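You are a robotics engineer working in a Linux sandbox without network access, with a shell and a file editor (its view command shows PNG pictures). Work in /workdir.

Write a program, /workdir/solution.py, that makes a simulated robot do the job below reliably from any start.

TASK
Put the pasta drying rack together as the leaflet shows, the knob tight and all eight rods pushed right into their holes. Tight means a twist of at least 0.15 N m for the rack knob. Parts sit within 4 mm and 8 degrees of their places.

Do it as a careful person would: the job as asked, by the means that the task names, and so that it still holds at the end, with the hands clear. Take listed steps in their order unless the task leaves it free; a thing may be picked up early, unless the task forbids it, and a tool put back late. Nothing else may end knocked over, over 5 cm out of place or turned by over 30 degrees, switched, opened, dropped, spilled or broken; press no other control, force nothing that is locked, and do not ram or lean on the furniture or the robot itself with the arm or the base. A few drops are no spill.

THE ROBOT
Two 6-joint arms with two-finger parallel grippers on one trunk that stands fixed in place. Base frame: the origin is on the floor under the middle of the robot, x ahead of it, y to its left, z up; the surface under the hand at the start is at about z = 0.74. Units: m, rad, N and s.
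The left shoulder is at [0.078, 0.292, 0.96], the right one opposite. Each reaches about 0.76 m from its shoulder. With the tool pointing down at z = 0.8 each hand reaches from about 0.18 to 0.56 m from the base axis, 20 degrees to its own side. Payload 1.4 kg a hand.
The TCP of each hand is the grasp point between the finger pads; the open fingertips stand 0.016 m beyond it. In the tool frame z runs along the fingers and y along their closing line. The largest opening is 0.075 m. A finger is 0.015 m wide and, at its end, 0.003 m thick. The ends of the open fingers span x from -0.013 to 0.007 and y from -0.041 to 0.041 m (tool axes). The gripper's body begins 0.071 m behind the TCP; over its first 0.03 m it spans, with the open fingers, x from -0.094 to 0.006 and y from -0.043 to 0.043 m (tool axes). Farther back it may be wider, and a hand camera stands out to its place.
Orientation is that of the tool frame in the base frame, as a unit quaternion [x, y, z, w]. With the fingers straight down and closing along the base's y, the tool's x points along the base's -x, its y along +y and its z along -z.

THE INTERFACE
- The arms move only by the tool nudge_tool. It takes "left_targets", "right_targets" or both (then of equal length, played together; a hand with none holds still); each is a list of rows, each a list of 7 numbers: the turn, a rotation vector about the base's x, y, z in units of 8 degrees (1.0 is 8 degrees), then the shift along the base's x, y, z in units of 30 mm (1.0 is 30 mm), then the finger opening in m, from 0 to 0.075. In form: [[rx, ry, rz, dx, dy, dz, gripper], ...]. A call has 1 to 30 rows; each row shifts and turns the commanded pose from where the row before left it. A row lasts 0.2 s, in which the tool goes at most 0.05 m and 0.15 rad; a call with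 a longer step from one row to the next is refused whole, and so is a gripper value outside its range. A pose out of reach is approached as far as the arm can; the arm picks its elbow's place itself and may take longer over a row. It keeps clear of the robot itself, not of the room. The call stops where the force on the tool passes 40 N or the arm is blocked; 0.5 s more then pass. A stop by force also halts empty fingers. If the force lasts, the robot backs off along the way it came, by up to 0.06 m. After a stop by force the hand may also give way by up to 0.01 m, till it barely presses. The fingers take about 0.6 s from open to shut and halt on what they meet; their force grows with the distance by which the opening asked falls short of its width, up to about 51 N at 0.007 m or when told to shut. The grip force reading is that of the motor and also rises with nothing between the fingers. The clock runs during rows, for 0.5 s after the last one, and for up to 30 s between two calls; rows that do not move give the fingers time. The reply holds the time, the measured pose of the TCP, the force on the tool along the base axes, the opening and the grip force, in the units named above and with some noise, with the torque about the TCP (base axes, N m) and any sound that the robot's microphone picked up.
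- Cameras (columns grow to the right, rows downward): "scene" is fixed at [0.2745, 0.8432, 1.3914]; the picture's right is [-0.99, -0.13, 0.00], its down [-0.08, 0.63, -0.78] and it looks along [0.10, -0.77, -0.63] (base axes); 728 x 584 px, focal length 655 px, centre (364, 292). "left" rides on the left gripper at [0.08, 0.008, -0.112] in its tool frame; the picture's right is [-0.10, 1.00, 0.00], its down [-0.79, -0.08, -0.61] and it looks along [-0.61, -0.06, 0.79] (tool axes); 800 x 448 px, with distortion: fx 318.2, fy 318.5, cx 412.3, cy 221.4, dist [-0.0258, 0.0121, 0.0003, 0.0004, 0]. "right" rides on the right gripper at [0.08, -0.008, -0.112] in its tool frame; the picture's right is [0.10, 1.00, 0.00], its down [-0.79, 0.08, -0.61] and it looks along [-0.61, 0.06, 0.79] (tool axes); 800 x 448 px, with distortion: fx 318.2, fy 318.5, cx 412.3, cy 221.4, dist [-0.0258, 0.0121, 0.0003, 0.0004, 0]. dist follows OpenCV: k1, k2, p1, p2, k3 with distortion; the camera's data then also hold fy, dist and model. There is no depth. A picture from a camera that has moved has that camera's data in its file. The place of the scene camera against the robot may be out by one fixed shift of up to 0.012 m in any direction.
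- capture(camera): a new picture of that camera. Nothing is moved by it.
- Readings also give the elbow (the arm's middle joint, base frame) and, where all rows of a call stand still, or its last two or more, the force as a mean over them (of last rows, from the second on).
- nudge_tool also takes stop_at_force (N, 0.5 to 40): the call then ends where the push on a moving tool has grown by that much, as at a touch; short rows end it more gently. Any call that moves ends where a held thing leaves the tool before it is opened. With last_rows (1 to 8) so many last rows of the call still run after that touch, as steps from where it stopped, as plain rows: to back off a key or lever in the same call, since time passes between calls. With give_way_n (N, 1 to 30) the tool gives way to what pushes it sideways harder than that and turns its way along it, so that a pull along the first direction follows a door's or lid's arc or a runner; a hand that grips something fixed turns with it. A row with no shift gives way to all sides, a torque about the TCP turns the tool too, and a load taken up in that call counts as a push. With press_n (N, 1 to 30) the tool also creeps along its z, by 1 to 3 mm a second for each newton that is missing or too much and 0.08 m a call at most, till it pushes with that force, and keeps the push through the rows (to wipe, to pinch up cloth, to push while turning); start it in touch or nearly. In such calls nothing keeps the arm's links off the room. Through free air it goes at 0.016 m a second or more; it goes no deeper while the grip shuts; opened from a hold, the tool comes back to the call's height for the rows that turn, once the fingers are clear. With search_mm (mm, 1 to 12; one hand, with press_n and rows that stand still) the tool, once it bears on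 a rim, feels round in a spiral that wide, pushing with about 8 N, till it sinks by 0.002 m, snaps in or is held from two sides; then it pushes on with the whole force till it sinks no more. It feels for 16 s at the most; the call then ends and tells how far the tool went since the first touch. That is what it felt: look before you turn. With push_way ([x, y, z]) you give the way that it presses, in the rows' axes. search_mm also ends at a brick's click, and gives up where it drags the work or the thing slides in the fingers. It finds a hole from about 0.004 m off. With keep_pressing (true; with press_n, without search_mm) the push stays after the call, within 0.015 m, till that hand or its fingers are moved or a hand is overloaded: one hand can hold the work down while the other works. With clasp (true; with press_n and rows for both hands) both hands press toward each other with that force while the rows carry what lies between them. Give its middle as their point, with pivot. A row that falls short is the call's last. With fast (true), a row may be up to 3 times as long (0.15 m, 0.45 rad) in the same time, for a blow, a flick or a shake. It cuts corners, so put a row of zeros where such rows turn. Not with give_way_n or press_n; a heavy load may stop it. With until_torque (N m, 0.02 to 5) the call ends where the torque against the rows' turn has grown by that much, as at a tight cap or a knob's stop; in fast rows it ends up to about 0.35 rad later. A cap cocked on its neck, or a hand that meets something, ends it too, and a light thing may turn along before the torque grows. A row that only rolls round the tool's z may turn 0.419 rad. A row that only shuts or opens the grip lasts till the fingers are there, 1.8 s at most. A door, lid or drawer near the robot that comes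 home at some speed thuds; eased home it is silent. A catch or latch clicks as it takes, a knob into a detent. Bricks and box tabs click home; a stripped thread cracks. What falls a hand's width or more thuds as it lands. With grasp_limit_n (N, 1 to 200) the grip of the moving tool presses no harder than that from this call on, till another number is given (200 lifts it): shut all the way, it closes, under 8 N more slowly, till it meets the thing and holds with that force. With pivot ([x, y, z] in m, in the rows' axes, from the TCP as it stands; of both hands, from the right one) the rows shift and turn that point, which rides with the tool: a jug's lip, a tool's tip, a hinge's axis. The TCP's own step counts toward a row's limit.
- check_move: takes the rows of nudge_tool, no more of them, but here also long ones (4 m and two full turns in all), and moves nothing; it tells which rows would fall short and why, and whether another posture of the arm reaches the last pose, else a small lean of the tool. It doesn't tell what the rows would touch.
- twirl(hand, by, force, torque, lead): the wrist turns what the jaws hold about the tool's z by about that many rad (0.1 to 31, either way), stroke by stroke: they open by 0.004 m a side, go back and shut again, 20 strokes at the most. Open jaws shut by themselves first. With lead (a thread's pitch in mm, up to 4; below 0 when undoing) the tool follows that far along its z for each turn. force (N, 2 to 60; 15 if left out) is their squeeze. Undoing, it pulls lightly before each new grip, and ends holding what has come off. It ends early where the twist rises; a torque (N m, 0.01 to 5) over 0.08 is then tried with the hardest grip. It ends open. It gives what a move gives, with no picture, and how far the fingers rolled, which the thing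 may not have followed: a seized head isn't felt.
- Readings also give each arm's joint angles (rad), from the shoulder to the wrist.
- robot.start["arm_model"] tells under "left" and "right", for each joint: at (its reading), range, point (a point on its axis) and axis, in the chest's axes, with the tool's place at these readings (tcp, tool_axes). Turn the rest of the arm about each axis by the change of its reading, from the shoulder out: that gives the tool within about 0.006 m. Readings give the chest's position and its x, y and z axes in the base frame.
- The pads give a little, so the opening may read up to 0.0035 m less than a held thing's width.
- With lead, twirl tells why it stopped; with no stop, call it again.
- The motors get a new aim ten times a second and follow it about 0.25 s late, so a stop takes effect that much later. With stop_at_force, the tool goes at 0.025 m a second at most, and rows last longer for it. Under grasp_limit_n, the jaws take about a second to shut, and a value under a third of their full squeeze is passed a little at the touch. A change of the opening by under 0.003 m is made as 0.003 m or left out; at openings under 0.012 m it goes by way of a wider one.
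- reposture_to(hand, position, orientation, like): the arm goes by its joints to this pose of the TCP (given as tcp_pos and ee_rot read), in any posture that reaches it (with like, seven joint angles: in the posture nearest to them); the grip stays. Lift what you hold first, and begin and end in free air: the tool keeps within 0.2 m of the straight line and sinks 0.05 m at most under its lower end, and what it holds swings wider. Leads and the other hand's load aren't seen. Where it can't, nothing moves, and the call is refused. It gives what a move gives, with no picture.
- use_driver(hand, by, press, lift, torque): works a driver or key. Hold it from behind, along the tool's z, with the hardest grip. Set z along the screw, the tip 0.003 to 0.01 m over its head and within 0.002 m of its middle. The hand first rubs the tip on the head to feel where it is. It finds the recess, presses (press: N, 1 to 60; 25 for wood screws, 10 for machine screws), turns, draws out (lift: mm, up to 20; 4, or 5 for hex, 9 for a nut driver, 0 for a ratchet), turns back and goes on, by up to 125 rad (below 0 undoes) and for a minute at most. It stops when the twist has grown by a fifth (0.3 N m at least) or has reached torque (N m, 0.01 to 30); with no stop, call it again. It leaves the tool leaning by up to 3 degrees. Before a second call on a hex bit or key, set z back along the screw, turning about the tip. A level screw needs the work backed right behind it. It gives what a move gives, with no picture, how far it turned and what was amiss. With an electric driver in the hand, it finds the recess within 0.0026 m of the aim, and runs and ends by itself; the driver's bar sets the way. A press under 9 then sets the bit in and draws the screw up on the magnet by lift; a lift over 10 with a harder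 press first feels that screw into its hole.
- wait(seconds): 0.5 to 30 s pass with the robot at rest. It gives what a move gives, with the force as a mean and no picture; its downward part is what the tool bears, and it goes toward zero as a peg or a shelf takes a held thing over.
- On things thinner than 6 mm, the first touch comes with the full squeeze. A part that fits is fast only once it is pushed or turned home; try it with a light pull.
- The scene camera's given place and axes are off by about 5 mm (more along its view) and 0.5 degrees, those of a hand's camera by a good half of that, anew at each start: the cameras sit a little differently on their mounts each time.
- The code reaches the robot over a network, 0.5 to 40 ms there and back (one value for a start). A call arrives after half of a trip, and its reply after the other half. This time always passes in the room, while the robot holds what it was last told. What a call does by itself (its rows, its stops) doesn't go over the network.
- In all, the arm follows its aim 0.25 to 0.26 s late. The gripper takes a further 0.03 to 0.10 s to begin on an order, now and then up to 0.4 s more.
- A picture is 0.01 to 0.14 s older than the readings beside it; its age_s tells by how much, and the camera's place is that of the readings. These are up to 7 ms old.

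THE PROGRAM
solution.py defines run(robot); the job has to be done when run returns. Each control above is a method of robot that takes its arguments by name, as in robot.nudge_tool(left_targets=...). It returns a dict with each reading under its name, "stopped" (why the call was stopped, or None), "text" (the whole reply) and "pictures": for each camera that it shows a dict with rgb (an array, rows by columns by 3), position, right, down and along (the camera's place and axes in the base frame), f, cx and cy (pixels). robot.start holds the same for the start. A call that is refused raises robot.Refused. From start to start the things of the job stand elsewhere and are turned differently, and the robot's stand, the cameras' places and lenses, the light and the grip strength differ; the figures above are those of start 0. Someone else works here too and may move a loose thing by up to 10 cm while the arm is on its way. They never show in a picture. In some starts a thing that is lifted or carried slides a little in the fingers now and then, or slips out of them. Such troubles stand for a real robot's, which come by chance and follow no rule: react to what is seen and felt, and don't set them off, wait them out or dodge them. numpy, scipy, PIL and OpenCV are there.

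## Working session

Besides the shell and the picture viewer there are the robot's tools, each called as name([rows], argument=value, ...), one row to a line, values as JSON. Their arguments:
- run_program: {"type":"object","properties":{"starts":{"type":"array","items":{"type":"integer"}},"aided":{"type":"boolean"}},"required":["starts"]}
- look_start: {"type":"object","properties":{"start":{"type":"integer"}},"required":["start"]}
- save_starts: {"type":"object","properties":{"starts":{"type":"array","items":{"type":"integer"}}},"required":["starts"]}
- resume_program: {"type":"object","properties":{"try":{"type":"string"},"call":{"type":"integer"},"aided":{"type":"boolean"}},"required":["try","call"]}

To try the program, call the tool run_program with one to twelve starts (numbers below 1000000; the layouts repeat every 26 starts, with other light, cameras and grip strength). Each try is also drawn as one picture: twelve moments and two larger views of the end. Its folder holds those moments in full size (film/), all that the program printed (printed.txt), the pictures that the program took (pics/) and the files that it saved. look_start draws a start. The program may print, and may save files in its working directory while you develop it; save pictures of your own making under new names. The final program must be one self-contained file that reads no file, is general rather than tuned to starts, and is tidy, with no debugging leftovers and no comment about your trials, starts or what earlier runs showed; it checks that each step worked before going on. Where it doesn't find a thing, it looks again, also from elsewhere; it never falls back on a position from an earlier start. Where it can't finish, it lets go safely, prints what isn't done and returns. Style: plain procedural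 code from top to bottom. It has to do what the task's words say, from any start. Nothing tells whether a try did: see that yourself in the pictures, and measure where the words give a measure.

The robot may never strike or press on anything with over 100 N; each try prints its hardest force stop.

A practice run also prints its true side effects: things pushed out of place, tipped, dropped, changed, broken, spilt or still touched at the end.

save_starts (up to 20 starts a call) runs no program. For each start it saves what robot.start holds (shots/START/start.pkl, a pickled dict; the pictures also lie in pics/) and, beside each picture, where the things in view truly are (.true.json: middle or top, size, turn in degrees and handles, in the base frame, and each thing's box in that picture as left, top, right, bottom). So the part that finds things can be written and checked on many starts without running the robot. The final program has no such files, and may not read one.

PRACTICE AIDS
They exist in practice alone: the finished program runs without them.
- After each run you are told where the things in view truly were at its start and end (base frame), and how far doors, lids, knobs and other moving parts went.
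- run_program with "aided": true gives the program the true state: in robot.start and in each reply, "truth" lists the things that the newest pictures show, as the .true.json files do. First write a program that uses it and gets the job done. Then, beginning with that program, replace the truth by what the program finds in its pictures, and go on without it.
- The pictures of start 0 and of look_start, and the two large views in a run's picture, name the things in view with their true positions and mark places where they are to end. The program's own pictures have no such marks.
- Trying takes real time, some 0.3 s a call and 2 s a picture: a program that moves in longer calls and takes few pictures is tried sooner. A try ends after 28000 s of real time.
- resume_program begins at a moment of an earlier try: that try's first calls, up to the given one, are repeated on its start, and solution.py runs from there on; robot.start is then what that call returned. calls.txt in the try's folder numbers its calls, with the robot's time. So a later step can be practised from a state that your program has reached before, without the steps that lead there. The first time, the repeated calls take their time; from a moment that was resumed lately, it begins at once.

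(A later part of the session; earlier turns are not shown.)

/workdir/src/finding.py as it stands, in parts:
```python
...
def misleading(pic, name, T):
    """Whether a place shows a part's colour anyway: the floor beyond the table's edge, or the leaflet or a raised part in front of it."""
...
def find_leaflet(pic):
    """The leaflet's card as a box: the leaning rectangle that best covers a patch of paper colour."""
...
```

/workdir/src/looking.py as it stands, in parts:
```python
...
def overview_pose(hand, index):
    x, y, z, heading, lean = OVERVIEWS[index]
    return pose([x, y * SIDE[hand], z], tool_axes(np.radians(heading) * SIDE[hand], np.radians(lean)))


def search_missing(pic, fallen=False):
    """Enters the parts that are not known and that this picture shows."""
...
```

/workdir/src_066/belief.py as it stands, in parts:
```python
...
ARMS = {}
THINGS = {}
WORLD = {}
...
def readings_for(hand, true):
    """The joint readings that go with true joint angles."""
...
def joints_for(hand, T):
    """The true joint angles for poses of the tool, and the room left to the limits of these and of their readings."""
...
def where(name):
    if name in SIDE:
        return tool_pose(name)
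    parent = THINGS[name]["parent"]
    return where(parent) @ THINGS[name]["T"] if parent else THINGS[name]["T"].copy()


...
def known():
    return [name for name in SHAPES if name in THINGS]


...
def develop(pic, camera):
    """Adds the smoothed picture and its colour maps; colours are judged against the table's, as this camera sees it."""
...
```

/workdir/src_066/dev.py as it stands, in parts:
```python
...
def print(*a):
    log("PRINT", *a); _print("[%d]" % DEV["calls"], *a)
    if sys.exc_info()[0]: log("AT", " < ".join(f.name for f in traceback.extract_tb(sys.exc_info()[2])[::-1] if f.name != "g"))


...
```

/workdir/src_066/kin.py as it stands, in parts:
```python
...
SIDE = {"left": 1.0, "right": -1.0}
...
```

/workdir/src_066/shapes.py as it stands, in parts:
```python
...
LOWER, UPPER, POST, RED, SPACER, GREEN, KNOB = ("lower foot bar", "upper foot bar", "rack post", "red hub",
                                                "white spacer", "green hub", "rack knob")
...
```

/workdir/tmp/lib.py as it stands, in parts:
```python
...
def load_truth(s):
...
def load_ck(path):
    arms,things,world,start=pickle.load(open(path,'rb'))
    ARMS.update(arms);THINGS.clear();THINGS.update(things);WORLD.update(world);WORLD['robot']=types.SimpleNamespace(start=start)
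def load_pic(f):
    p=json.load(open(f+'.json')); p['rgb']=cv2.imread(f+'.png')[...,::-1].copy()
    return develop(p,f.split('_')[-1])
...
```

```bash
cd /workdir; ls; wc -l src/*.py; cat build.sh; cat tmp/dry.py; cat tmp/lib.py
```

```text
__pycache__
build.sh
mont.py
old
pics
runs
shots
solution.py
src
src_047
src_049
src_056
src_058
src_059
src_060
src_061
src_066
start0
tmp
   454 src/belief.py
   196 src/dev.py
   260 src/finding.py
   555 src/handling.py
    12 src/head.py
   162 src/kin.py
   150 src/looking.py
   339 src/motion.py
   159 src/shapes.py
   726 src/task.py
   147 src/vision.py
    14 src/x1.py
     7 src/x10.py
     8 src/x2.py
    31 src/x3.py
    16 src/x4.py
    18 src/x5.py
     8 src/x6.py
    12 src/x7.py
     5 src/x8.py
    27 src/x9.py
  3306 total
#!/bin/bash
# build.sh            final program
# build.sh dev [ck]   with logging, optionally resuming from a checkpoint
cd /workdir/src; cat head.py kin.py shapes.py vision.py belief.py finding.py motion.py looking.py handling.py task.py > ../solution.py
if [ "$1" = dev ]; then cat dev.py >> ../solution.py; echo "RESUME = '${2:+/workdir/runs/$2}'" >> ../solution.py; [ -n "$3" ] && cat $3.py >> ../solution.py; fi
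python3 -m py_compile ../solution.py && wc -l ../solution.py
import sys
exec(open('/workdir/tmp/topview.py').read())
exec(compile(open('/workdir/src/task.py').read(),'task','exec'))
SHORT = {LOWER: "LO", UPPER: "UP", POST: "PO", RED: "RE", SPACER: "SP", GREEN: "GR", KNOB: "KN", **{r: "r%d" % (i + 1) for i, r in enumerate(RODS)}}
M={}
def follow(paths, free=True, pushes=None, fingers_first=False, **options):
    for h,Q in paths.items():
        ARMS[h]['q']=readings_for(h,np.asarray(Q)[-1])
        if ARMS[h]['opening']>0: ARMS[h]['width']=ARMS[h]['opening']
    M['rows']+=max(len(Q) for Q in paths.values())+2.5; M['calls']+=1
    stop=None
    if 'until_torque' in options:
        M['strokes']+=1; THINGS[KNOB]['T']=SEAT[KNOB][1].copy(); stop='torque' if M['strokes']>1 and options['until_torque']<.6 else None
    if pushes and all(np.linalg.norm(p)>5 for p in pushes.values()):
        for h in paths:
            r=carried(h)[0]; ARMS[h]['q']=readings_for(h,reached(h,tool_for(r,nearest_turn(r,hole_pose(WORLD['pair'][h],.019)))))
    return {'stopped':stop,'left_moment':[0,0,.4*bool(stop)],'right_moment':[0,0,.4*bool(stop)]}
def play(aims,**o):
    for h in aims: ARMS[h]['width']=ARMS[h]['opening']
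def pull_on(h): return np.zeros(6)
def grip(h,o):
    ARMS[h]['opening']=o; M['rows']+=6; M['calls']+=1
    ARMS[h]['width']=o or WIDTH[min(known(),key=lambda n:box_distance(tool_pose(h)[:3,3],part_boxes(n,where(n))))]-.001
def picture(c): M['pics']+=1; return {'camera':c}
def compare(pic,names,others=3): return [1.0]*len(names)
def take_stock(pic): pass
def search_missing(*a): pass
def relocate_rack(*a): return True
def survey(): pass
def sight_tip(*a): return 1.0
def seen_from(hand,q,names,point): return [1]*len(names)
def traced(f,fmt):
    def g(*a,**k):
        r=f(*a,**k); M['log'].append(fmt(r,*a)); return r
    return g
_draw=draw_in
def draw_in(name,hand,G,pinch,way):
    T=where(name); R=(T@G)[:3,:3]; _draw(name,hand,G,pinch,way); sink=way[2]; way=way*[1,1,0]
    c=(T@G@pose([0,0,.015]))[:3,3]*[1,1,0]; d=T[:3,3]*[1,1,0]-c
    for i in range(20):
        c2=c+way/20; a=0
        if not pinch and np.linalg.norm(d)>.005: a=np.cross(d,-way/20)[2]/(d@d+(.07 if name in(LOWER,UPPER) else .022)**2)
        T=swung(shifted(T,way/20),c2,a); d=rz(a)@d; c=c2
    enter(name,T); M['log'].append('DRAW(%s,%s,%s,lean%.0f,tilt%.0f,%.0f)'%(SHORT[name],hand[0],'pinch%.0f'%(1e3*np.linalg.norm(G[:2,3])) if pinch else 'hole' if sink else 'hook',np.degrees(np.arccos(-R[2,2])),np.degrees(np.arcsin(R[2,1])),1e3*np.linalg.norm(way)))
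_pick=pick
def pick(name,job):
    c=plan_transfer(name,job); _pick(name,job); M['log'].append('%s%s%.1f'%(SHORT[name],c[1][0],c[0]))
set_down=traced(set_down,lambda r,n,T:'>')
turn_rack=traced(turn_rack,lambda r,a:'turn%.0f'%np.degrees(a))
push_pair=traced(push_pair,lambda r:'=')
tighten=traced(tighten,lambda r:'T')
_lay=lay_lower_bar
def lay_lower_bar(): _lay(); M['im']=top(M['title'])
_print=print
def print(*a): M['log'].append('['+' '.join(map(str,a))+']')
_check_rods=check_rods
def check_rods(lost):
    _check_rods(lost)
    if len(WORLD['holes'])==8 and WORLD['rounds']==0:
        for hole,rod in WORLD['holes'].items():
            sit_in(rod,hole,HOLE_DEPTH,0.001); THINGS[rod]['T']=inv(where(hole[0]))@swung(where(rod),mouth_of(hole)[:3,3],np.random.choice([-.05,.05]))
plan_nudge=traced(plan_nudge,lambda r,h:'n%.1f'%r[0])
nudge_rod=traced(nudge_rod,lambda r,h,hand,*a:hand[0].upper())
class Refused(Exception): pass
def dry(s,seed):
    load_layout(s,seed); WORLD['robot'].Refused=Refused
    M.update(rows=0,calls=0,pics=0,strokes=0,log=[],title=str(s),im=None); t0=time.time()
    work(WORLD['robot'])
    _print(s,seed,'site',WORLD['site'][:2,3],'%.0fs sim%.0f calls%d pics%d'%(time.time()-t0,M['rows']*.2,M['calls'],M['pics']),' '.join(M['log']).replace('[The rack is together, its knob tight and its eight rods home.]','OK'),flush=True)
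    return M['im'] if M['im'] is not None else top(str(s))
if __name__=='__main__':
    seed=None if sys.argv[1]=='n' else int(sys.argv[1])
    ims=[dry(int(s),seed) for s in sys.argv[2:]]
    sheet(ims,4,'dry%s.png'%sys.argv[2],.5)
import pickle,json,time,sys,types
for f in ('head','kin','shapes','vision','belief','finding','motion','looking','handling','task'): exec(compile(open(f'/workdir/src/{f}.py').read(),f,'exec'))
np.set_printoptions(precision=3,suppress=True,linewidth=200)
def true_pose(t):
    y=np.radians(t['yaw'])
    if t['name']=='rack post': R=rz(y)@rx(-np.pi/2)
    elif t['name']=='drying rod': R=rz(y)@ry(np.pi/2)
    else: R=rz(y)
    return pose(t['centre'],R)
def draw(pic,Ss,sc=1):
    im=cv2.resize(pic['rgb'],None,fx=sc,fy=sc,interpolation=cv2.INTER_CUBIC)
    for S in Ss:
        for i,(u,v) in enumerate(S['uv']):
            cv2.circle(im,(int(round(((u+.5)*sc-.5)*4)),int(round(((v+.5)*sc-.5)*4))),3,(0,255,255),-1,cv2.LINE_AA,2)
    return im
def save(f,im): cv2.imwrite('/workdir/tmp/'+f,im[...,::-1])
def load_truth(s):
    st=pickle.load(open(f'/workdir/shots/{s}/start.pkl','rb'));begin(types.SimpleNamespace(start=st))
    TR={}
    for c in('scene','left','right'):
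        for t in json.load(open(f'/workdir/shots/{s}/pics/000_{c}.true.json'))['things']: TR[(t['name'],tuple(t['centre']))]=t
    for t in TR.values():
        if t['name'] in SHAPES: enter(t['name'],true_pose(t))
    for side in (1,-1):
        rods=[t for t in TR.values() if t['name']=='drying rod' and t['centre'][1]*side>0]
        assert len(rods)==4
        rest=pose([*np.mean([t['centre'] for t in rods],0)[:2],TABLE],rz(np.radians(rods[0]['yaw'])))
        for rod,o in zip(RODS[4*len(WORLD['rests']):],ROD_ROW): enter(rod,rest@pose([0,o,ROD_ON_REST],ry(np.pi/2)))
        WORLD['rests'].append(rest)
    return st,TR
def load_ck(path):
    arms,things,world,start=pickle.load(open(path,'rb'))
    ARMS.update(arms);THINGS.clear();THINGS.update(things);WORLD.update(world);WORLD['robot']=types.SimpleNamespace(start=start)
def load_pic(f):
    p=json.load(open(f+'.json')); p['rgb']=cv2.imread(f+'.png')[...,::-1].copy()
    return develop(p,f.split('_')[-1])
def free_fit(p,camera,C0=None,doubt=(.006,.02)):
    """true camera pose for a picture with things fixed"""
    saved=snapshot(); P=WORLD['P']; 
    if C0 is not None:
        M=inv(ARMS[camera]['mount'])@inv(tool_pose(camera))@C0
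        e=ARMS[camera]['errors'].copy(); e[MOUNT]=np.concatenate([M[:3,3],turn_vector(M)]); ARMS[camera]['errors']=e
    pic=develop(p,camera); i=np.arange(SIZE)[SLOT[camera]][MOUNT]
    for k in range(2):
        WORLD['P']=np.zeros((SIZE,SIZE)); WORLD['P'][i,i]=np.array([doubt[0]]*3+[doubt[1]]*3)**2
        sc,_=fit_picture(pic,[n for n in THINGS if n in SHAPES and n not in RODS])
    C=camera_state(pic)[0]; restore(saved); WORLD['P']=P
    return C,sc
def pic_of(run,call):
    import glob
    caps=[int(l.split()[0]) for l in open('/workdir/runs/%s/calls.txt'%run) if l.strip().endswith('capture')]
    files=[f for f in sorted(glob.glob('/workdir/runs/%s/pics/*.png'%run),key=lambda f:int(f.split('/')[-1].split('_')[0])) if '/000_' not in f]
    return load_pic(files[caps.index(call)-len(caps)][:-4])
```

```bash
cd /workdir; grep -n "def " src/finding.py; grep -n -A32 "^def misleading" src/*.py
```

```text
11:def lying(name):
26:def top_view(pic, colour, height):
34:def likely_places(pic, name, way, count, row=(0.0,)):
62:def overlaps(name, T):
70:def try_place(pic, name, T, doubt, frame=None):
87:def misleading(pic, name, T):
97:def suits_rests(name, T):
107:def try_lying(pic, name, way, x, y, yaw):
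116:def enter(name, T):
120:def search(pic, names, fallen, need=0.72):
135:def unexplained(pic, colour):
145:def covering_poses(pic, name, count=400):
152:    def cover(T):
177:def search_propped(pic, name):
179:    def fit(T, size):
192:def search_rests(pic):
212:def yaw_of(R):
216:def find_leaflet(pic):
235:def find_table_edge(pic):
244:def part_boxes(name, T, grow=0.0):
248:def box_distance(points, boxes, reach=0.11):
src/finding.py:87:def misleading(pic, name, T):
src/finding.py-88-    """Whether a place shows a part's colour anyway: the floor beyond the table's edge, or the leaflet or a raised part in front of it."""
src/finding.py-89-    C = camera_state(pic)[0]
src/finding.py-90-    raised = [SHAPES[other]["solids"] @ inv(where(other)) @ C for other in known() if other != name and where(other)[2, 3] > TABLE + 0.05]
src/finding.py-91-    if WORLD["leaflet"] is not None:
src/finding.py-92-        raised.append(solid(CORNERS * (LEAFLET_HALF - 0.012))[None] @ inv(WORLD["leaflet"]) @ C)
src/finding.py-93-    covered = raised and behind_solids(apply(inv(C) @ T, SHAPES[name]["balls"][:, :3]), np.vstack(raised), 0.007).mean() > 0.5
src/finding.py-94-    return T[0, 3] < WORLD["table"][0] - 0.01 or covered
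src/finding.py-95-
src/finding.py-96-
src/finding.py-97-def suits_rests(name, T):
src/finding.py-98-    """The rests are brown wood too: the knob is not looked for on one, nor a rod along a ridge. A rod lies high only on a rest."""
src/finding.py-99-    on_rests = [inv(rest) @ T for rest in WORLD["rests"]]
src/finding.py-100-    on_rests = [L for L in on_rests if (np.abs(L[:2, 3]) < np.add([0.06, 0.09], 0.01 * (name == KNOB))).all()]
src/finding.py-101-    if name in RODS and len(WORLD["rests"]) == 2:
src/finding.py-102-        along_ridge = any(abs(L[0, 2]) < 0.5 and abs(L[0, 3]) > 0.03 for L in on_rests)
src/finding.py-103-        return bool(on_rests) == (T[2, 3] > TABLE + 0.012) and not along_ridge
src/finding.py-104-    return name != KNOB or not on_rests
src/finding.py-105-
src/finding.py-106-
src/finding.py-107-def try_lying(pic, name, way, x, y, yaw):
src/finding.py-108-    """Fits a part that lies in the given way near a place; returns the agreement and the pose."""
src/finding.py-109-    T = pose([x, y, TABLE + way[0]], rz(yaw) @ way[1])
src/finding.py-110-    if overlaps(name, T) or misleading(pic, name, T) or not suits_rests(name, T):
src/finding.py-111-        return 0.0, T
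src/finding.py-112-    score, T = try_place(pic, name, T, [0.006, 0.006, 0.001, 0.005, 0.005, 0.04 + 0.002 / way[2]])
src/finding.py-113-    return score, pose([T[0, 3], T[1, 3], TABLE + way[0]], rz(yaw_of(T[:3, :3] @ way[1].T)) @ way[1])
src/finding.py-114-
src/finding.py-115-
src/finding.py-116-def enter(name, T):
src/finding.py-117-    put(name, T, [0.012, 0.012, 0.0005 if name in RODS else 1e-4, 0.001, 0.001, 0.06])
src/finding.py-118-
src/finding.py-119-
```

```bash
cd /workdir; ./build.sh; cp -r src src_072; ls shots; sed -n 208,242p src/finding.py; grep -n "leaflet\|LEAFLET" src/*.py | grep -v "^src/dev\|^src/x"; ls runs/066_start344 runs/066_start344/ck | head -30
```

```text
2964 ../solution.py
0
1
10
1000
1001
1002
1003
1004
1005
1006
1007
1008
1009
1010
1011
1012
1013
1014
1015
1016
1017
1018
1019
11
12
13
14
15
16
17
18
19
2
20
21
22
23
24
25
3
4
5
6
7
8
9
                enter(rod, rest @ pose([0, offset, way[0]], way[1]))
            WORLD["rests"].append(rest)


def yaw_of(R):
    return np.arctan2(R[1, 0] - R[0, 1], R[0, 0] + R[1, 1])


def find_leaflet(pic):
    """The leaflet's card as a box: the leaning rectangle that best covers a patch of paper colour."""
    C = inv(camera_state(pic)[0])
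    inner = [(0, y, z) for y in np.linspace(-0.205, 0.205, 9) for z in np.linspace(0.012, 0.29, 6)]
    outer = [(0, y, -0.015) for y in np.linspace(-0.2, 0.2, 15)] + [(0, y, z) for y in (-0.235, 0.235) for z in np.linspace(0.01, 0.15, 4)]
    places = np.array([(x, y, TABLE) for x in np.arange(0.5, 1.0, 0.01) for y in np.arange(-0.35, 0.35, 0.01)])
    best = (0.45, None)
    for yaw in np.radians(np.arange(-36, 37, 3)):
        R = rz(yaw) @ ry(np.pi / 6)
        P = apply(C, places[:, None] + np.array(inner + outer) @ R.T)
        uv = project(pic, P)
        seen = in_frame(pic, P, uv, 1)
        paper, table = lookup(pic["maps"]["white"], uv), lookup(pic["maps"]["table"], uv)
        score = np.where(seen, paper - table, 0.3)[:, :len(inner)].mean(1) * np.where(seen, table, 0.3)[:, len(inner):].mean(1)
        if score.max() > best[0]:
            best = (score.max(), pose(places[score.argmax()] + R @ [0.05, 0, 0.15], R))
    return best


def find_table_edge(pic):
    """How sharply the table's colour sets in at its near edge, and the x of that edge."""
    x, y = np.meshgrid(np.arange(0.15, 0.5, 0.003), np.arange(-0.45, 0.45, 0.01), indexing="ij")
    P = apply(inv(camera_state(pic)[0]), np.dstack([x, y, np.full_like(x, TABLE)]))
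    share = lookup(pic["maps"]["table"], project(pic, P)).mean(1)
    rise = share[4:] - share[:-4]
    return rise.max(), x[rise.argmax() + 2, 0]

src/finding.py:8:CORNERS, LEAFLET_HALF = np.array(list(product((-1, 1), repeat=3))), np.array([0.055, 0.23, 0.16])
src/finding.py:88:    """Whether a place shows a part's colour anyway: the floor beyond the table's edge, or the leaflet or a raised part in front of it."""
src/finding.py:91:    if WORLD["leaflet"] is not None:
src/finding.py:92:        raised.append(solid(CORNERS * (LEAFLET_HALF - 0.012))[None] @ inv(WORLD["leaflet"]) @ C)
src/finding.py:216:def find_leaflet(pic):
src/finding.py:217:    """The leaflet's card as a box: the leaning rectangle that best covers a patch of paper colour."""
src/head.py:1:"""Puts the pasta drying rack together as its leaflet shows."""
src/looking.py:49:    """Finds the table, the leaflet and all parts afresh, and learns how the arms and cameras truly stand.
src/looking.py:56:    leaflets, edges, evidence, sure = [find_leaflet(pic)], [find_table_edge(pic)], 0.0, set(RODS)
src/looking.py:57:    WORLD["leaflet"] = leaflets[0][1]
src/looking.py:78:            leaflets.append(find_leaflet(pic))
src/looking.py:80:            WORLD["leaflet"] = max(leaflets, key=lambda found: found[0])[1]
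src/motion.py:27:    WORLD.update({"robot": robot, "P": np.zeros((SIZE, SIZE)), "table tint": {}, "rests": [], "leaflet": None, "table": (0, -1, 1), "site": None,
src/motion.py:231:    """The leaflet and the rods' rests, each a plate with two ridges."""
src/motion.py:232:    boxes = [] if WORLD["leaflet"] is None else [(WORLD["leaflet"], LEAFLET_HALF)]
runs/066_start344:
calls.txt
ck
film
film.png
log.txt
ov
pics
printed.txt
solution.py
truth.jsonl

runs/066_start344/ck:
001_m.pkl
003_m.pkl
005_m.pkl
006_m.pkl
008_m.pkl
010_m.pkl
011_m.pkl
013_m.pkl
015_m.pkl
016_m.pkl
019_m.pkl
022_m.pkl
023_m.pkl
026_m.pkl
029_m.pkl
030_m.pkl
033_m.pkl
```

```bash
cd /workdir; (OMP_NUM_THREADS=1 python3 tmp/dry.py 1 0 1 2 3 4 5 6 7 8 9 10 11 12 > tmp/dryA.txt 2>&1 &) ; (OMP_NUM_THREADS=1 python3 tmp/dry.py 1 13 14 15 16 17 18 19 20 21 22 23 24 25 > tmp/dryB.txt 2>&1 &); cat src/looking.py
```

```text
# ---------------------------------------------------------------- looking

OVERVIEWS = [(0.30, 0.23, 1.0, -8, 4), (0.40, 0.24, 0.98, -45, 12), (0.36, 0.30, 0.96, 22, 6), (0.44, 0.14, 0.99, -25, 22),
             (0.29, 0.15, 0.95, -55, -4), (0.33, 0.40, 0.96, -15, -2)]
AGREES, ABSENT = 0.62, 0.35


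def picture(camera):
    return develop(WORLD["robot"].capture(camera=camera)["pictures"][camera], camera)


def overview_pose(hand, index):
    x, y, z, heading, lean = OVERVIEWS[index]
    return pose([x, y * SIDE[hand], z], tool_axes(np.radians(heading) * SIDE[hand], np.radians(lean)))


def search_missing(pic, fallen=False):
    """Enters the parts that are not known and that this picture shows."""
    before = known()
    if len(WORLD["rests"]) < 2:
        search_rests(pic)
    search(pic, [name for name in missing() if name not in RODS], fallen)
    for rod in [name for name in missing() if name in RODS and len(WORLD["rests"]) == 2]:
        search(pic, [rod], fallen, 0.8)
    if len(known()) > len(before):
        measure(pic, [name for name in known() if name not in before])


def tell_bars_apart(pic, evidence):
    """From straight above the two bars look alike; slanting views show which has its notch upward.

    Adds this picture's to the evidence that they are named rightly, and swaps them where it falls below zero."""
    if LOWER in THINGS and UPPER in THINGS:
        places, poses = {name: THINGS.pop(name) for name in (LOWER, UPPER)}, {}
        for name, other in ((LOWER, UPPER), (UPPER, LOWER)):
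            scores = [try_place(pic, bar, places[name]["T"], [0.002, 0.002, 0.001, 0.005, 0.005, 0.01])[0] for bar in (name, other)]
            evidence += (scores[0] - scores[1]) * (max(scores) > 0.7)
            poses[other] = places[name]["T"]
        THINGS.update(places)
        if evidence < 0:
            for name, T in poses.items():
                enter(name, T)
    return abs(evidence)


def survey():
    """Finds the table, the leaflet and all parts afresh, and learns how the arms and cameras truly stand.

    A part counts as sure once a second picture shows it too; until then, a picture that does not show it has it looked for again,
    and in the later rounds so has one that does not take in its place."""
    for name in known():
        forget(name)
    WORLD["rests"], pic = [], picture("scene")
    leaflets, edges, evidence, sure = [find_leaflet(pic)], [find_table_edge(pic)], 0.0, set(RODS)
    WORLD["leaflet"] = leaflets[0][1]
    search_missing(pic)
    for index in range(len(OVERVIEWS)):
        for hand in SIDE:
            if index > 2:
                travel(OTHER[hand], overview_pose(OTHER[hand], 0))
            travel(hand, overview_pose(hand, index))
            pic = picture(hand)
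            aim_camera(pic, known())
            scores = measure(pic, known())
            agreeing = {name for name in scores if scores[name] > 0.75}
            if len(agreeing) >= 2:
                sure |= agreeing
                doubtful = {name: THINGS.pop(name) for name in known() if name not in sure and (scores[name] < AGREES if name in scores else index > 1)}
                search_missing(pic)
                THINGS.update({name: thing for name, thing in doubtful.items() if name not in {*THINGS, *scores} and not overlaps(name, thing["T"])})
                evidence = tell_bars_apart(pic, evidence)
        pic = picture("scene")
        measure(pic, known())
        search_missing(pic)
        if index < 2:
            leaflets.append(find_leaflet(pic))
            edges.append(find_table_edge(pic))
            WORLD["leaflet"] = max(leaflets, key=lambda found: found[0])[1]
        if index >= 1 and not missing() and sure == set(SHAPES):
            break
    if missing():
        raise Setback("not found: %s" % ", ".join(missing()))
    for rest, rods in zip(WORLD["rests"], (RODS[:4], RODS[4:])):
        rest[:2, 3] = np.mean([where(rod)[:2, 3] for rod in rods], 0)
    places = np.array([where(name)[:3, 3] for name in known()])
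    WORLD["table"] = min(max(edges)[1], places[:, 0].min()), places[:, 1].min() - 0.06, places[:, 1].max() + 0.06


def look_nearby(pic, name):
    """Looks whether a part that a picture does not show at its place has been moved to another."""
    thing = THINGS.pop(name)
    search(pic, [name], False, 0.8)
    if name in THINGS and np.linalg.norm((where(name) - thing["T"])[:3, 3]) < 0.13:
        measure(pic, [name])
    else:
        THINGS[name] = thing


def compare(pic, names, others=3):
    """Measures the named things in a picture, with a few near them that steady the camera's pose; returns how well they agree."""
    eye = camera_state(pic)[0][:3, 3]
    rest = sorted(view_of(pic, [name for name in known() if name not in names]), key=lambda name: np.linalg.norm(where(name)[:3, 3] - eye))
    scores = measure(pic, list(names) + rest[:others], AGREES)
    for name in rest[:others]:
        if scores.get(name, 1) < ABSENT and name in loose() and name not in RODS and max(scores.values()) > 0.75:
            look_nearby(pic, name)
    return [scores.get(name, 0.0) for name in names]


def look(camera, names):
    return compare(picture(camera), names)


def viewing_pose(hand, point, heading, lean, distance, angle):
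    """The tool's pose from which its camera sees a point at a distance, so many degrees off the fingers' direction."""
    R = tool_axes(heading, np.radians(lean))
    sight = np.array([-np.sin(np.radians(angle)), 0, np.cos(np.radians(angle))])
    return pose(point - R @ (ARMS[hand]["mount"][:3, 3] + distance * sight), R)


def seen_from(hand, q, names, point):
    """How much of the named things' edges near a point the hand's camera would see from these joint angles."""
    now, ARMS[hand]["q"] = ARMS[hand]["q"], readings_for(hand, q)
    views = view_of(dict(WORLD["robot"].start["pictures"][hand], camera=hand), names)
    ARMS[hand]["q"] = now
    return [views[name]["weight"] @ np.exp(-np.linalg.norm(apply(where(name), views[name]["X"]) - point, axis=1) / 0.08)
            if name in views else 0.0 for name in names]


def watch(hand, names, point, coming=(), anew=False):
    """Takes a hand to where its camera has a good view of the named things near a point, across the other camera's view or, anew, its own.

    The other arm may yet go to the joint angles in coming."""
    tilts = (25, 40, 55) if point[2] < TABLE + 0.1 else (55, 70)
    views = list(product((0, 25, -25, 50, -50, 75, -75), tilts, (0.2, 0.24, 0.3, 0.38)))
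    poses = np.array([viewing_pose(hand, point, bearing(hand, point) + np.radians(swing), lean, distance, 17) for swing, lean, distance in views])
    Q, room = joints_for(hand, poses)
    gap = gaps(hand, Q, OPEN, obstacles(carried(hand)), load_balls(hand), [true_joints(OTHER[hand]), *coming])
    other_sight = unit(camera_state({"camera": hand if anew else OTHER[hand]})[0][:3, 3] - point)
    options = []
    for i in np.flatnonzero((room > 0.08) & (gap > 0.02)):
        repeat = abs(unit(apply(poses[i], ARMS[hand]["mount"][:3, 3]) - point) @ other_sight)
        options.append((4 * views[i][2] + (5 if anew else 1.5) * repeat + 0.25 * np.abs(Q[i] - ARMS[hand]["q"]).max(), i))
    if not options:
        raise Setback("the %s hand finds no place to look from" % hand)
    best = min((cost - np.log(np.add(seen_from(hand, Q[i], names, point), 1)).sum(), i) for cost, i in sorted(options)[:25])[1]
    ARMS[hand]["opening"] = ARMS[hand]["opening"] if carried(hand) else OPEN
    travel(hand, poses[best])
```

```bash
cd /workdir; cat > tmp/mis.py <<'E'
exec(open('/workdir/tmp/lib.py').read())
for s in list(range(26))+list(range(1000,1020)):
    THINGS.clear()
    try: st,TR=load_truth(s)
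    except AssertionError: print(s,'rods not all seen'); continue
    pic=develop(st['pictures']['scene'],'scene')
    sc,L=find_leaflet(pic); WORLD['leaflet']=L
    tl=[t for t in TR.values() if 'leaflet' in t['name']]
    bad=[n for n in known() if misleading(pic,n,where(n))]
    # hand views
    badh=[]
    for hand in SIDE:
        for i in range(6):
            Q,room=joints_for(hand,overview_pose(hand,i)[None]); ARMS[hand]['q']=readings_for(hand,Q[0])
            p={'camera':hand}
            WORLD['leaflet']=L; a={n for n in known() if misleading(p,n,where(n))}
            WORLD['leaflet']=None; b={n for n in known() if misleading(p,n,where(n))}
            if a-b: badh.append((hand[0],i,a-b))
    print(s,'%.2f'%sc,None if L is None else L[:3,3],tl[0]['centre'] if tl else '',bad,badh,flush=True)
E
OMP_NUM_THREADS=1 python3 tmp/mis.py
```

```text
0 0.81 [ 0.796 -0.045  0.845]  [] []
1 0.80 [0.838 0.016 0.845]  [] []
2 0.83 [ 0.828 -0.016  0.845]  [] []
3 0.80 [0.888 0.036 0.845]  [] []
4 0.87 [ 0.898 -0.126  0.845]  [] []
5 0.92 [0.874 0.021 0.845]  [] []
6 0.84 [0.878 0.08  0.845]  [] []
7 0.82 [0.848 0.084 0.845]  [] []
8 0.82 [ 0.898 -0.042  0.845]  [] []
9 0.91 [ 0.908 -0.068  0.845]  [] []
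10 0.88 [0.896 0.125 0.845]  [] []
11 0.84 [ 0.808 -0.076  0.845]  [] []
12 0.81 [ 0.868 -0.08   0.845]  [] []
13 0.83 [0.938 0.2   0.845]  [] []
14 0.71 [0.848 0.118 0.845]  [] []
15 0.83 [0.898 0.02  0.845]  [] []
16 0.83 [0.868 0.048 0.845]  [] []
17 0.81 [ 0.808 -0.088  0.845]  [] []
18 0.68 [ 0.808 -0.09   0.845]  [] []
19 0.86 [0.898 0.028 0.845]  [] []
20 0.82 [0.908 0.    0.845]  [] []
21 0.80 [0.898 0.036 0.845]  [] []
22 0.64 [ 0.757 -0.031  0.845]  [] []
23 0.90 [ 0.868 -0.064  0.845]  [] []
24 0.51 [ 0.835 -0.016  0.845]  [] []
25 0.61 [0.818 0.038 0.845]  [] []
1000 0.82 [ 0.878 -0.086  0.845]  [] []
1001 0.90 [0.938 0.206 0.845]  [] []
1002 0.81 [0.858 0.138 0.845]  [] []
1003 0.84 [0.918 0.    0.845]  [] []
1004 0.83 [0.858 0.064 0.845]  [] []
1005 0.66 [ 0.818 -0.088  0.845]  [] []
1006 0.71 [ 0.828 -0.104  0.845]  [] []
1007 0.84 [ 0.908 -0.022  0.845]  [] []
1008 0.83 [ 0.918 -0.046  0.845]  [] []
1009 0.83 [0.928 0.026 0.845]  [] []
1010 0.63 [ 0.757 -0.031  0.845]  [] []
1011 0.85 [ 0.868 -0.08   0.845]  [] []
1012 0.81 [ 0.867 -0.021  0.845]  [] []
1013 0.85 [0.828 0.    0.845]  [] []
1014 0.82 [ 0.798 -0.102  0.845]  [] []
1015 0.78 [0.818 0.01  0.845]  [] []
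1016 0.84 [0.828 0.    0.845]  [] []
1017 0.85 [0.868 0.036 0.845]  [] []
1018 0.87 [ 0.888 -0.136  0.845]  [] []
1019 0.86 [0.884 0.021 0.845]  [] []
```

```bash
cd /workdir; cat > tmp/mis2.py <<'E'
exec(open('/workdir/tmp/lib.py').read())
import glob
load_ck('/workdir/runs/066_start344/ck/033_m.pkl')
print(WORLD['leaflet'][:3,3], where(SPACER)[:3,3])
pic=load_pic('/workdir/runs/066_start344/pics/000_scene')
print(misleading(pic,SPACER,where(SPACER)))
THINGS.clear(); WORLD['rests']=[]
WORLD['leaflet']=find_leaflet(pic)[1]
search_missing(pic)
for n in known(): print(n,where(n)[:3,3])
E
OMP_NUM_THREADS=1 python3 tmp/mis2.py; head -c 1500 runs/066_start344/truth.jsonl; echo; cut -c1-260 tmp/dryA.txt tmp/dryB.txt
```

```text
[0.878 0.08  0.845] [ 0.922 -0.233  0.757]
True
[1, [{"name": "lower foot bar", "centre": [0.552, 0.181, 0.754], "size": [0.24, 0.04, 0.028], "yaw": 9.0, "tilt": 0, "foot_top_z": [0.74, 0.768]}, {"name": "upper foot bar", "centre": [0.394, -0.008, 0.754], "size": [0.24, 0.04, 0.028], "yaw": 81.0, "tilt": 0, "foot_top_z": [0.74, 0.768]}, {"name": "rack post", "centre": [0.447, 0.251, 0.753], "size": [0.026, 0.026, 0.27], "yaw": -90.0, "tilt": 90, "foot_top_z": [0.74, 0.766]}, {"name": "red hub", "centre": [0.672, -0.251, 0.752], "size": [0.059, 0.059, 0.024], "yaw": 58.0, "tilt": 0, "foot_top_z": [0.74, 0.764]}, {"name": "white spacer", "centre": [0.268, -0.198, 0.757], "size": [0.028, 0.028, 0.034], "yaw": 85.0, "tilt": 0, "foot_top_z": [0.74, 0.774]}, {"name": "green hub", "centre": [0.653, 0.059, 0.752], "size": [0.059, 0.059, 0.024], "yaw": 59.0, "tilt": 0, "foot_top_z": [0.74, 0.764]}, {"name": "drying rod", "centre": [0.469, 0.352, 0.759], "size": [0.14, 0.01, 0.01], "yaw": -70.0, "tilt": 5, "foot_top_z": [0.754, 0.764]}, {"name": "drying rod", "centre":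 [0.508, 0.366, 0.759], "size": [0.14, 0.01, 0.01], "yaw": -70.0, "tilt": 5, "foot_top_z": [0.754, 0.764]}, {"name": "drying rod", "centre": [0.549, 0.38, 0.759], "size": [0.14, 0.01, 0.01], "yaw": -70.0, "tilt": 5, "foot_top_z": [0.754, 0.764]}, {"name": "drying rod", "centre": [0.588, 0.394, 0.759], "size": [0.14, 0.01, 0.01], "yaw": -70.0, "tilt": 5, "foot_top_z": [0.754, 0.764]}, {"name": "drying rod", "centre": [0.341, -0.352, 0.759], "size": [0.14, 0.01, 0.01], "
0 1 site [ 0.4  -0.01] 23s sim616 calls320 pics150 LOl0.2 > UPr0.1 POl2.8 REl0.9 SPr0.2 GRl0.7 KNr0.3 T turn45 r1l0.2 r5r0.2 = turn90 r2l0.2 r6r0.2 = turn45 r3l0.3 r7r0.3 = turn90 r4l0.4 r8r0.4 = n0.0 n0.1 n0.9 n0.2 n0.1 n0.1 n0.1 n0.3 R R R R L L L L OK
1 1 site [ 0.41 -0.  ] 34s sim663 calls335 pics155 UPl0.1 > LOr0.2 > UPl0.1 POl0.3 REl0.2 SPr2.4 GRr0.3 KNr0.2 T turn45 r1l0.2 r7r0.2 = turn90 r2l0.2 r6r0.2 = turn45 r3l0.2 r5r0.3 = turn90 r4l0.2 r8r0.3 = n0.0 n0.1 n0.0 n0.2 n2.3 n0.1 n0.1 n2.3 R R R R L L L L
2 1 site [ 0.41 -0.  ] 27s sim633 calls333 pics155 LOr0.2 > UPr0.1 POl0.5 > POl0.5 REr0.2 SPr0.2 GRr0.5 KNr0.2 T turn45 r1l0.2 r5r0.2 = turn90 r2l0.2 r6r0.2 = turn45 r3l0.3 r7r0.2 = turn90 r4l0.3 r8r0.3 = n0.0 n0.1 n0.8 n0.2 n0.1 n0.1 n2.1 n2.3 R R R R L L L L
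3 1 site [ 0.41 -0.  ] 30s sim634 calls341 pics160 UPr0.1 > LOl0.3 > UPr0.3 POl1.2 > POl0.6 REr0.2 SPr1.2 GRr0.8 KNr0.2 T turn45 r1l0.2 r5r0.2 = turn90 r2l0.3 r6r0.3 = turn45 r3l0.4 r7r0.4 = turn90 r4l0.5 r8r0.7 = n0.1 n0.1 n0.8 n0.3 n0.1 n0.1 n0.3 n0.2 R R R 
13 1 site [ 0.48 -0.  ] 25s sim662 calls352 pics163 UPl0.2 > DRAW(SP,l,hook,lean54,tilt38,100) LOr0.9 > UPl0.1 POl1.2 > POl0.3 REr0.2 SPl0.4 GRr0.9 KNl2.9 T turn45 r1l0.3 r5r0.3 = turn90 r2l0.4 r6r0.3 = turn45 r3l0.6 r7r0.5 = turn90 r4l0.9 r8r0.7 = n1.6 n0.1 n
14 1 site [ 0.43 -0.  ] 28s sim616 calls330 pics155 REr0.1 > LOr0.2 > UPl0.1 POl0.3 REr0.1 SPr1.4 GRl0.3 KNr0.2 T turn45 r2l0.2 r5r0.2 = turn90 r1l0.2 r6r0.2 = turn45 r3l0.3 r7r0.3 = turn90 r4l0.4 r8r0.3 = n0.0 n0.1 n0.1 n0.2 n0.1 n0.1 n0.2 n3.0 R R R L L L L 
15 1 site [ 0.42 -0.  ] 22s sim666 calls368 pics171 UPl0.2 > GRr0.3 > DRAW(SP,l,pinch6,lean52,tilt0,40) DRAW(LO,l,hook,lean46,tilt0,40) LOl2.5 > UPl0.1 POl1.2 > POl0.6 REr0.4 SPl1.7 GRr0.4 KNr3.5 T turn45 r1l0.4 r5r0.2 = turn90 r2l0.4 r6r0.2 = turn45 r3l0.6 r7
16 1 site [ 0.38 -0.02] 28s sim602 calls318 pics150 LOl0.9 > UPl0.3 POl0.4 REr1.0 SPr0.1 GRr0.4 KNr0.1 T turn45 r1l0.2 r5r0.2 = turn90 r2l0.2 r6r0.2 = turn45 r3l0.2 r7r0.2 = turn90 r4l0.3 r8r0.3 = n0.5 n0.1 n0.8 n0.2 n0.1 n0.1 n1.8 n0.3 R R R R L L L L OK
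17 1 site [ 0.41 -0.03] 19s sim631 calls334 pics155 GRr0.4 > LOr0.1 > UPl0.2 POl1.7 REr0.7 SPr0.2 GRr0.4 KNr0.1 T turn45 r1l0.3 r5r0.2 = turn90 r2l0.3 r6r0.2 = turn45 r3l0.4 r7r0.3 = turn90 r4l0.7 r8r0.3 = n0.1 n0.1 n1.0 n0.3 n0.1 n0.1 n0.3 n3.2 R R R L L L L Traceback (most recent call last):
  File "/workdir/tmp/mis2.py", line 8, in <module>
    WORLD['leaflet']=find_leaflet(pic)[1]
                     ~~~~~~~~~~~~^^^^^
  File "finding", line 218, in find_leaflet
  File "belief", line 132, in camera_state
  File "belief", line 112, in state
KeyError: 'scene'
```

```bash
cd /workdir; awk '{ if (length($0)>150) print FILENAME": "FNR": "length($0) }' solution.py | head; python3 -m pyflakes solution.py 2>&1 | head; python3 - <<'E'
import ast,re
s=open('/workdir/solution.py').read(); t=ast.parse(s)
names=[]
for n in t.body:
    if isinstance(n,(ast.FunctionDef,ast.ClassDef)): names.append(n.name)
    elif isinstance(n,ast.Assign):
        for x in ast.walk(n.targets[0]):
            if isinstance(x,ast.Name): names.append(x.id)
    elif isinstance(n,(ast.Import,ast.ImportFrom)):
        names+= [a.asname or a.name for a in n.names]
print([n for n in names if len(re.findall(r'\b%s\b'%re.escape(n),s))<2])
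import collections; print([n for n,c in collections.Counter(names).items() if c>1])
E
grep -n -i "trial\|debug\|start [0-9]\|earlier run\|TODO\|open(\|pickle\|truth" solution.py | head; grep -n "#" solution.py | grep -v "# -----" | head -40
```

```text
solution.py: 492: 157
solution.py: 1603: 152
solution.py: 1968: 153
solution.py: 1976: 151
solution.py: 2754: 151
python3.13: No module named pyflakes
[]
[]
486:# An arm's error figures: each joint's offset, flex, play, backlash and slack; then its trim, its stand and its camera's mount.
```

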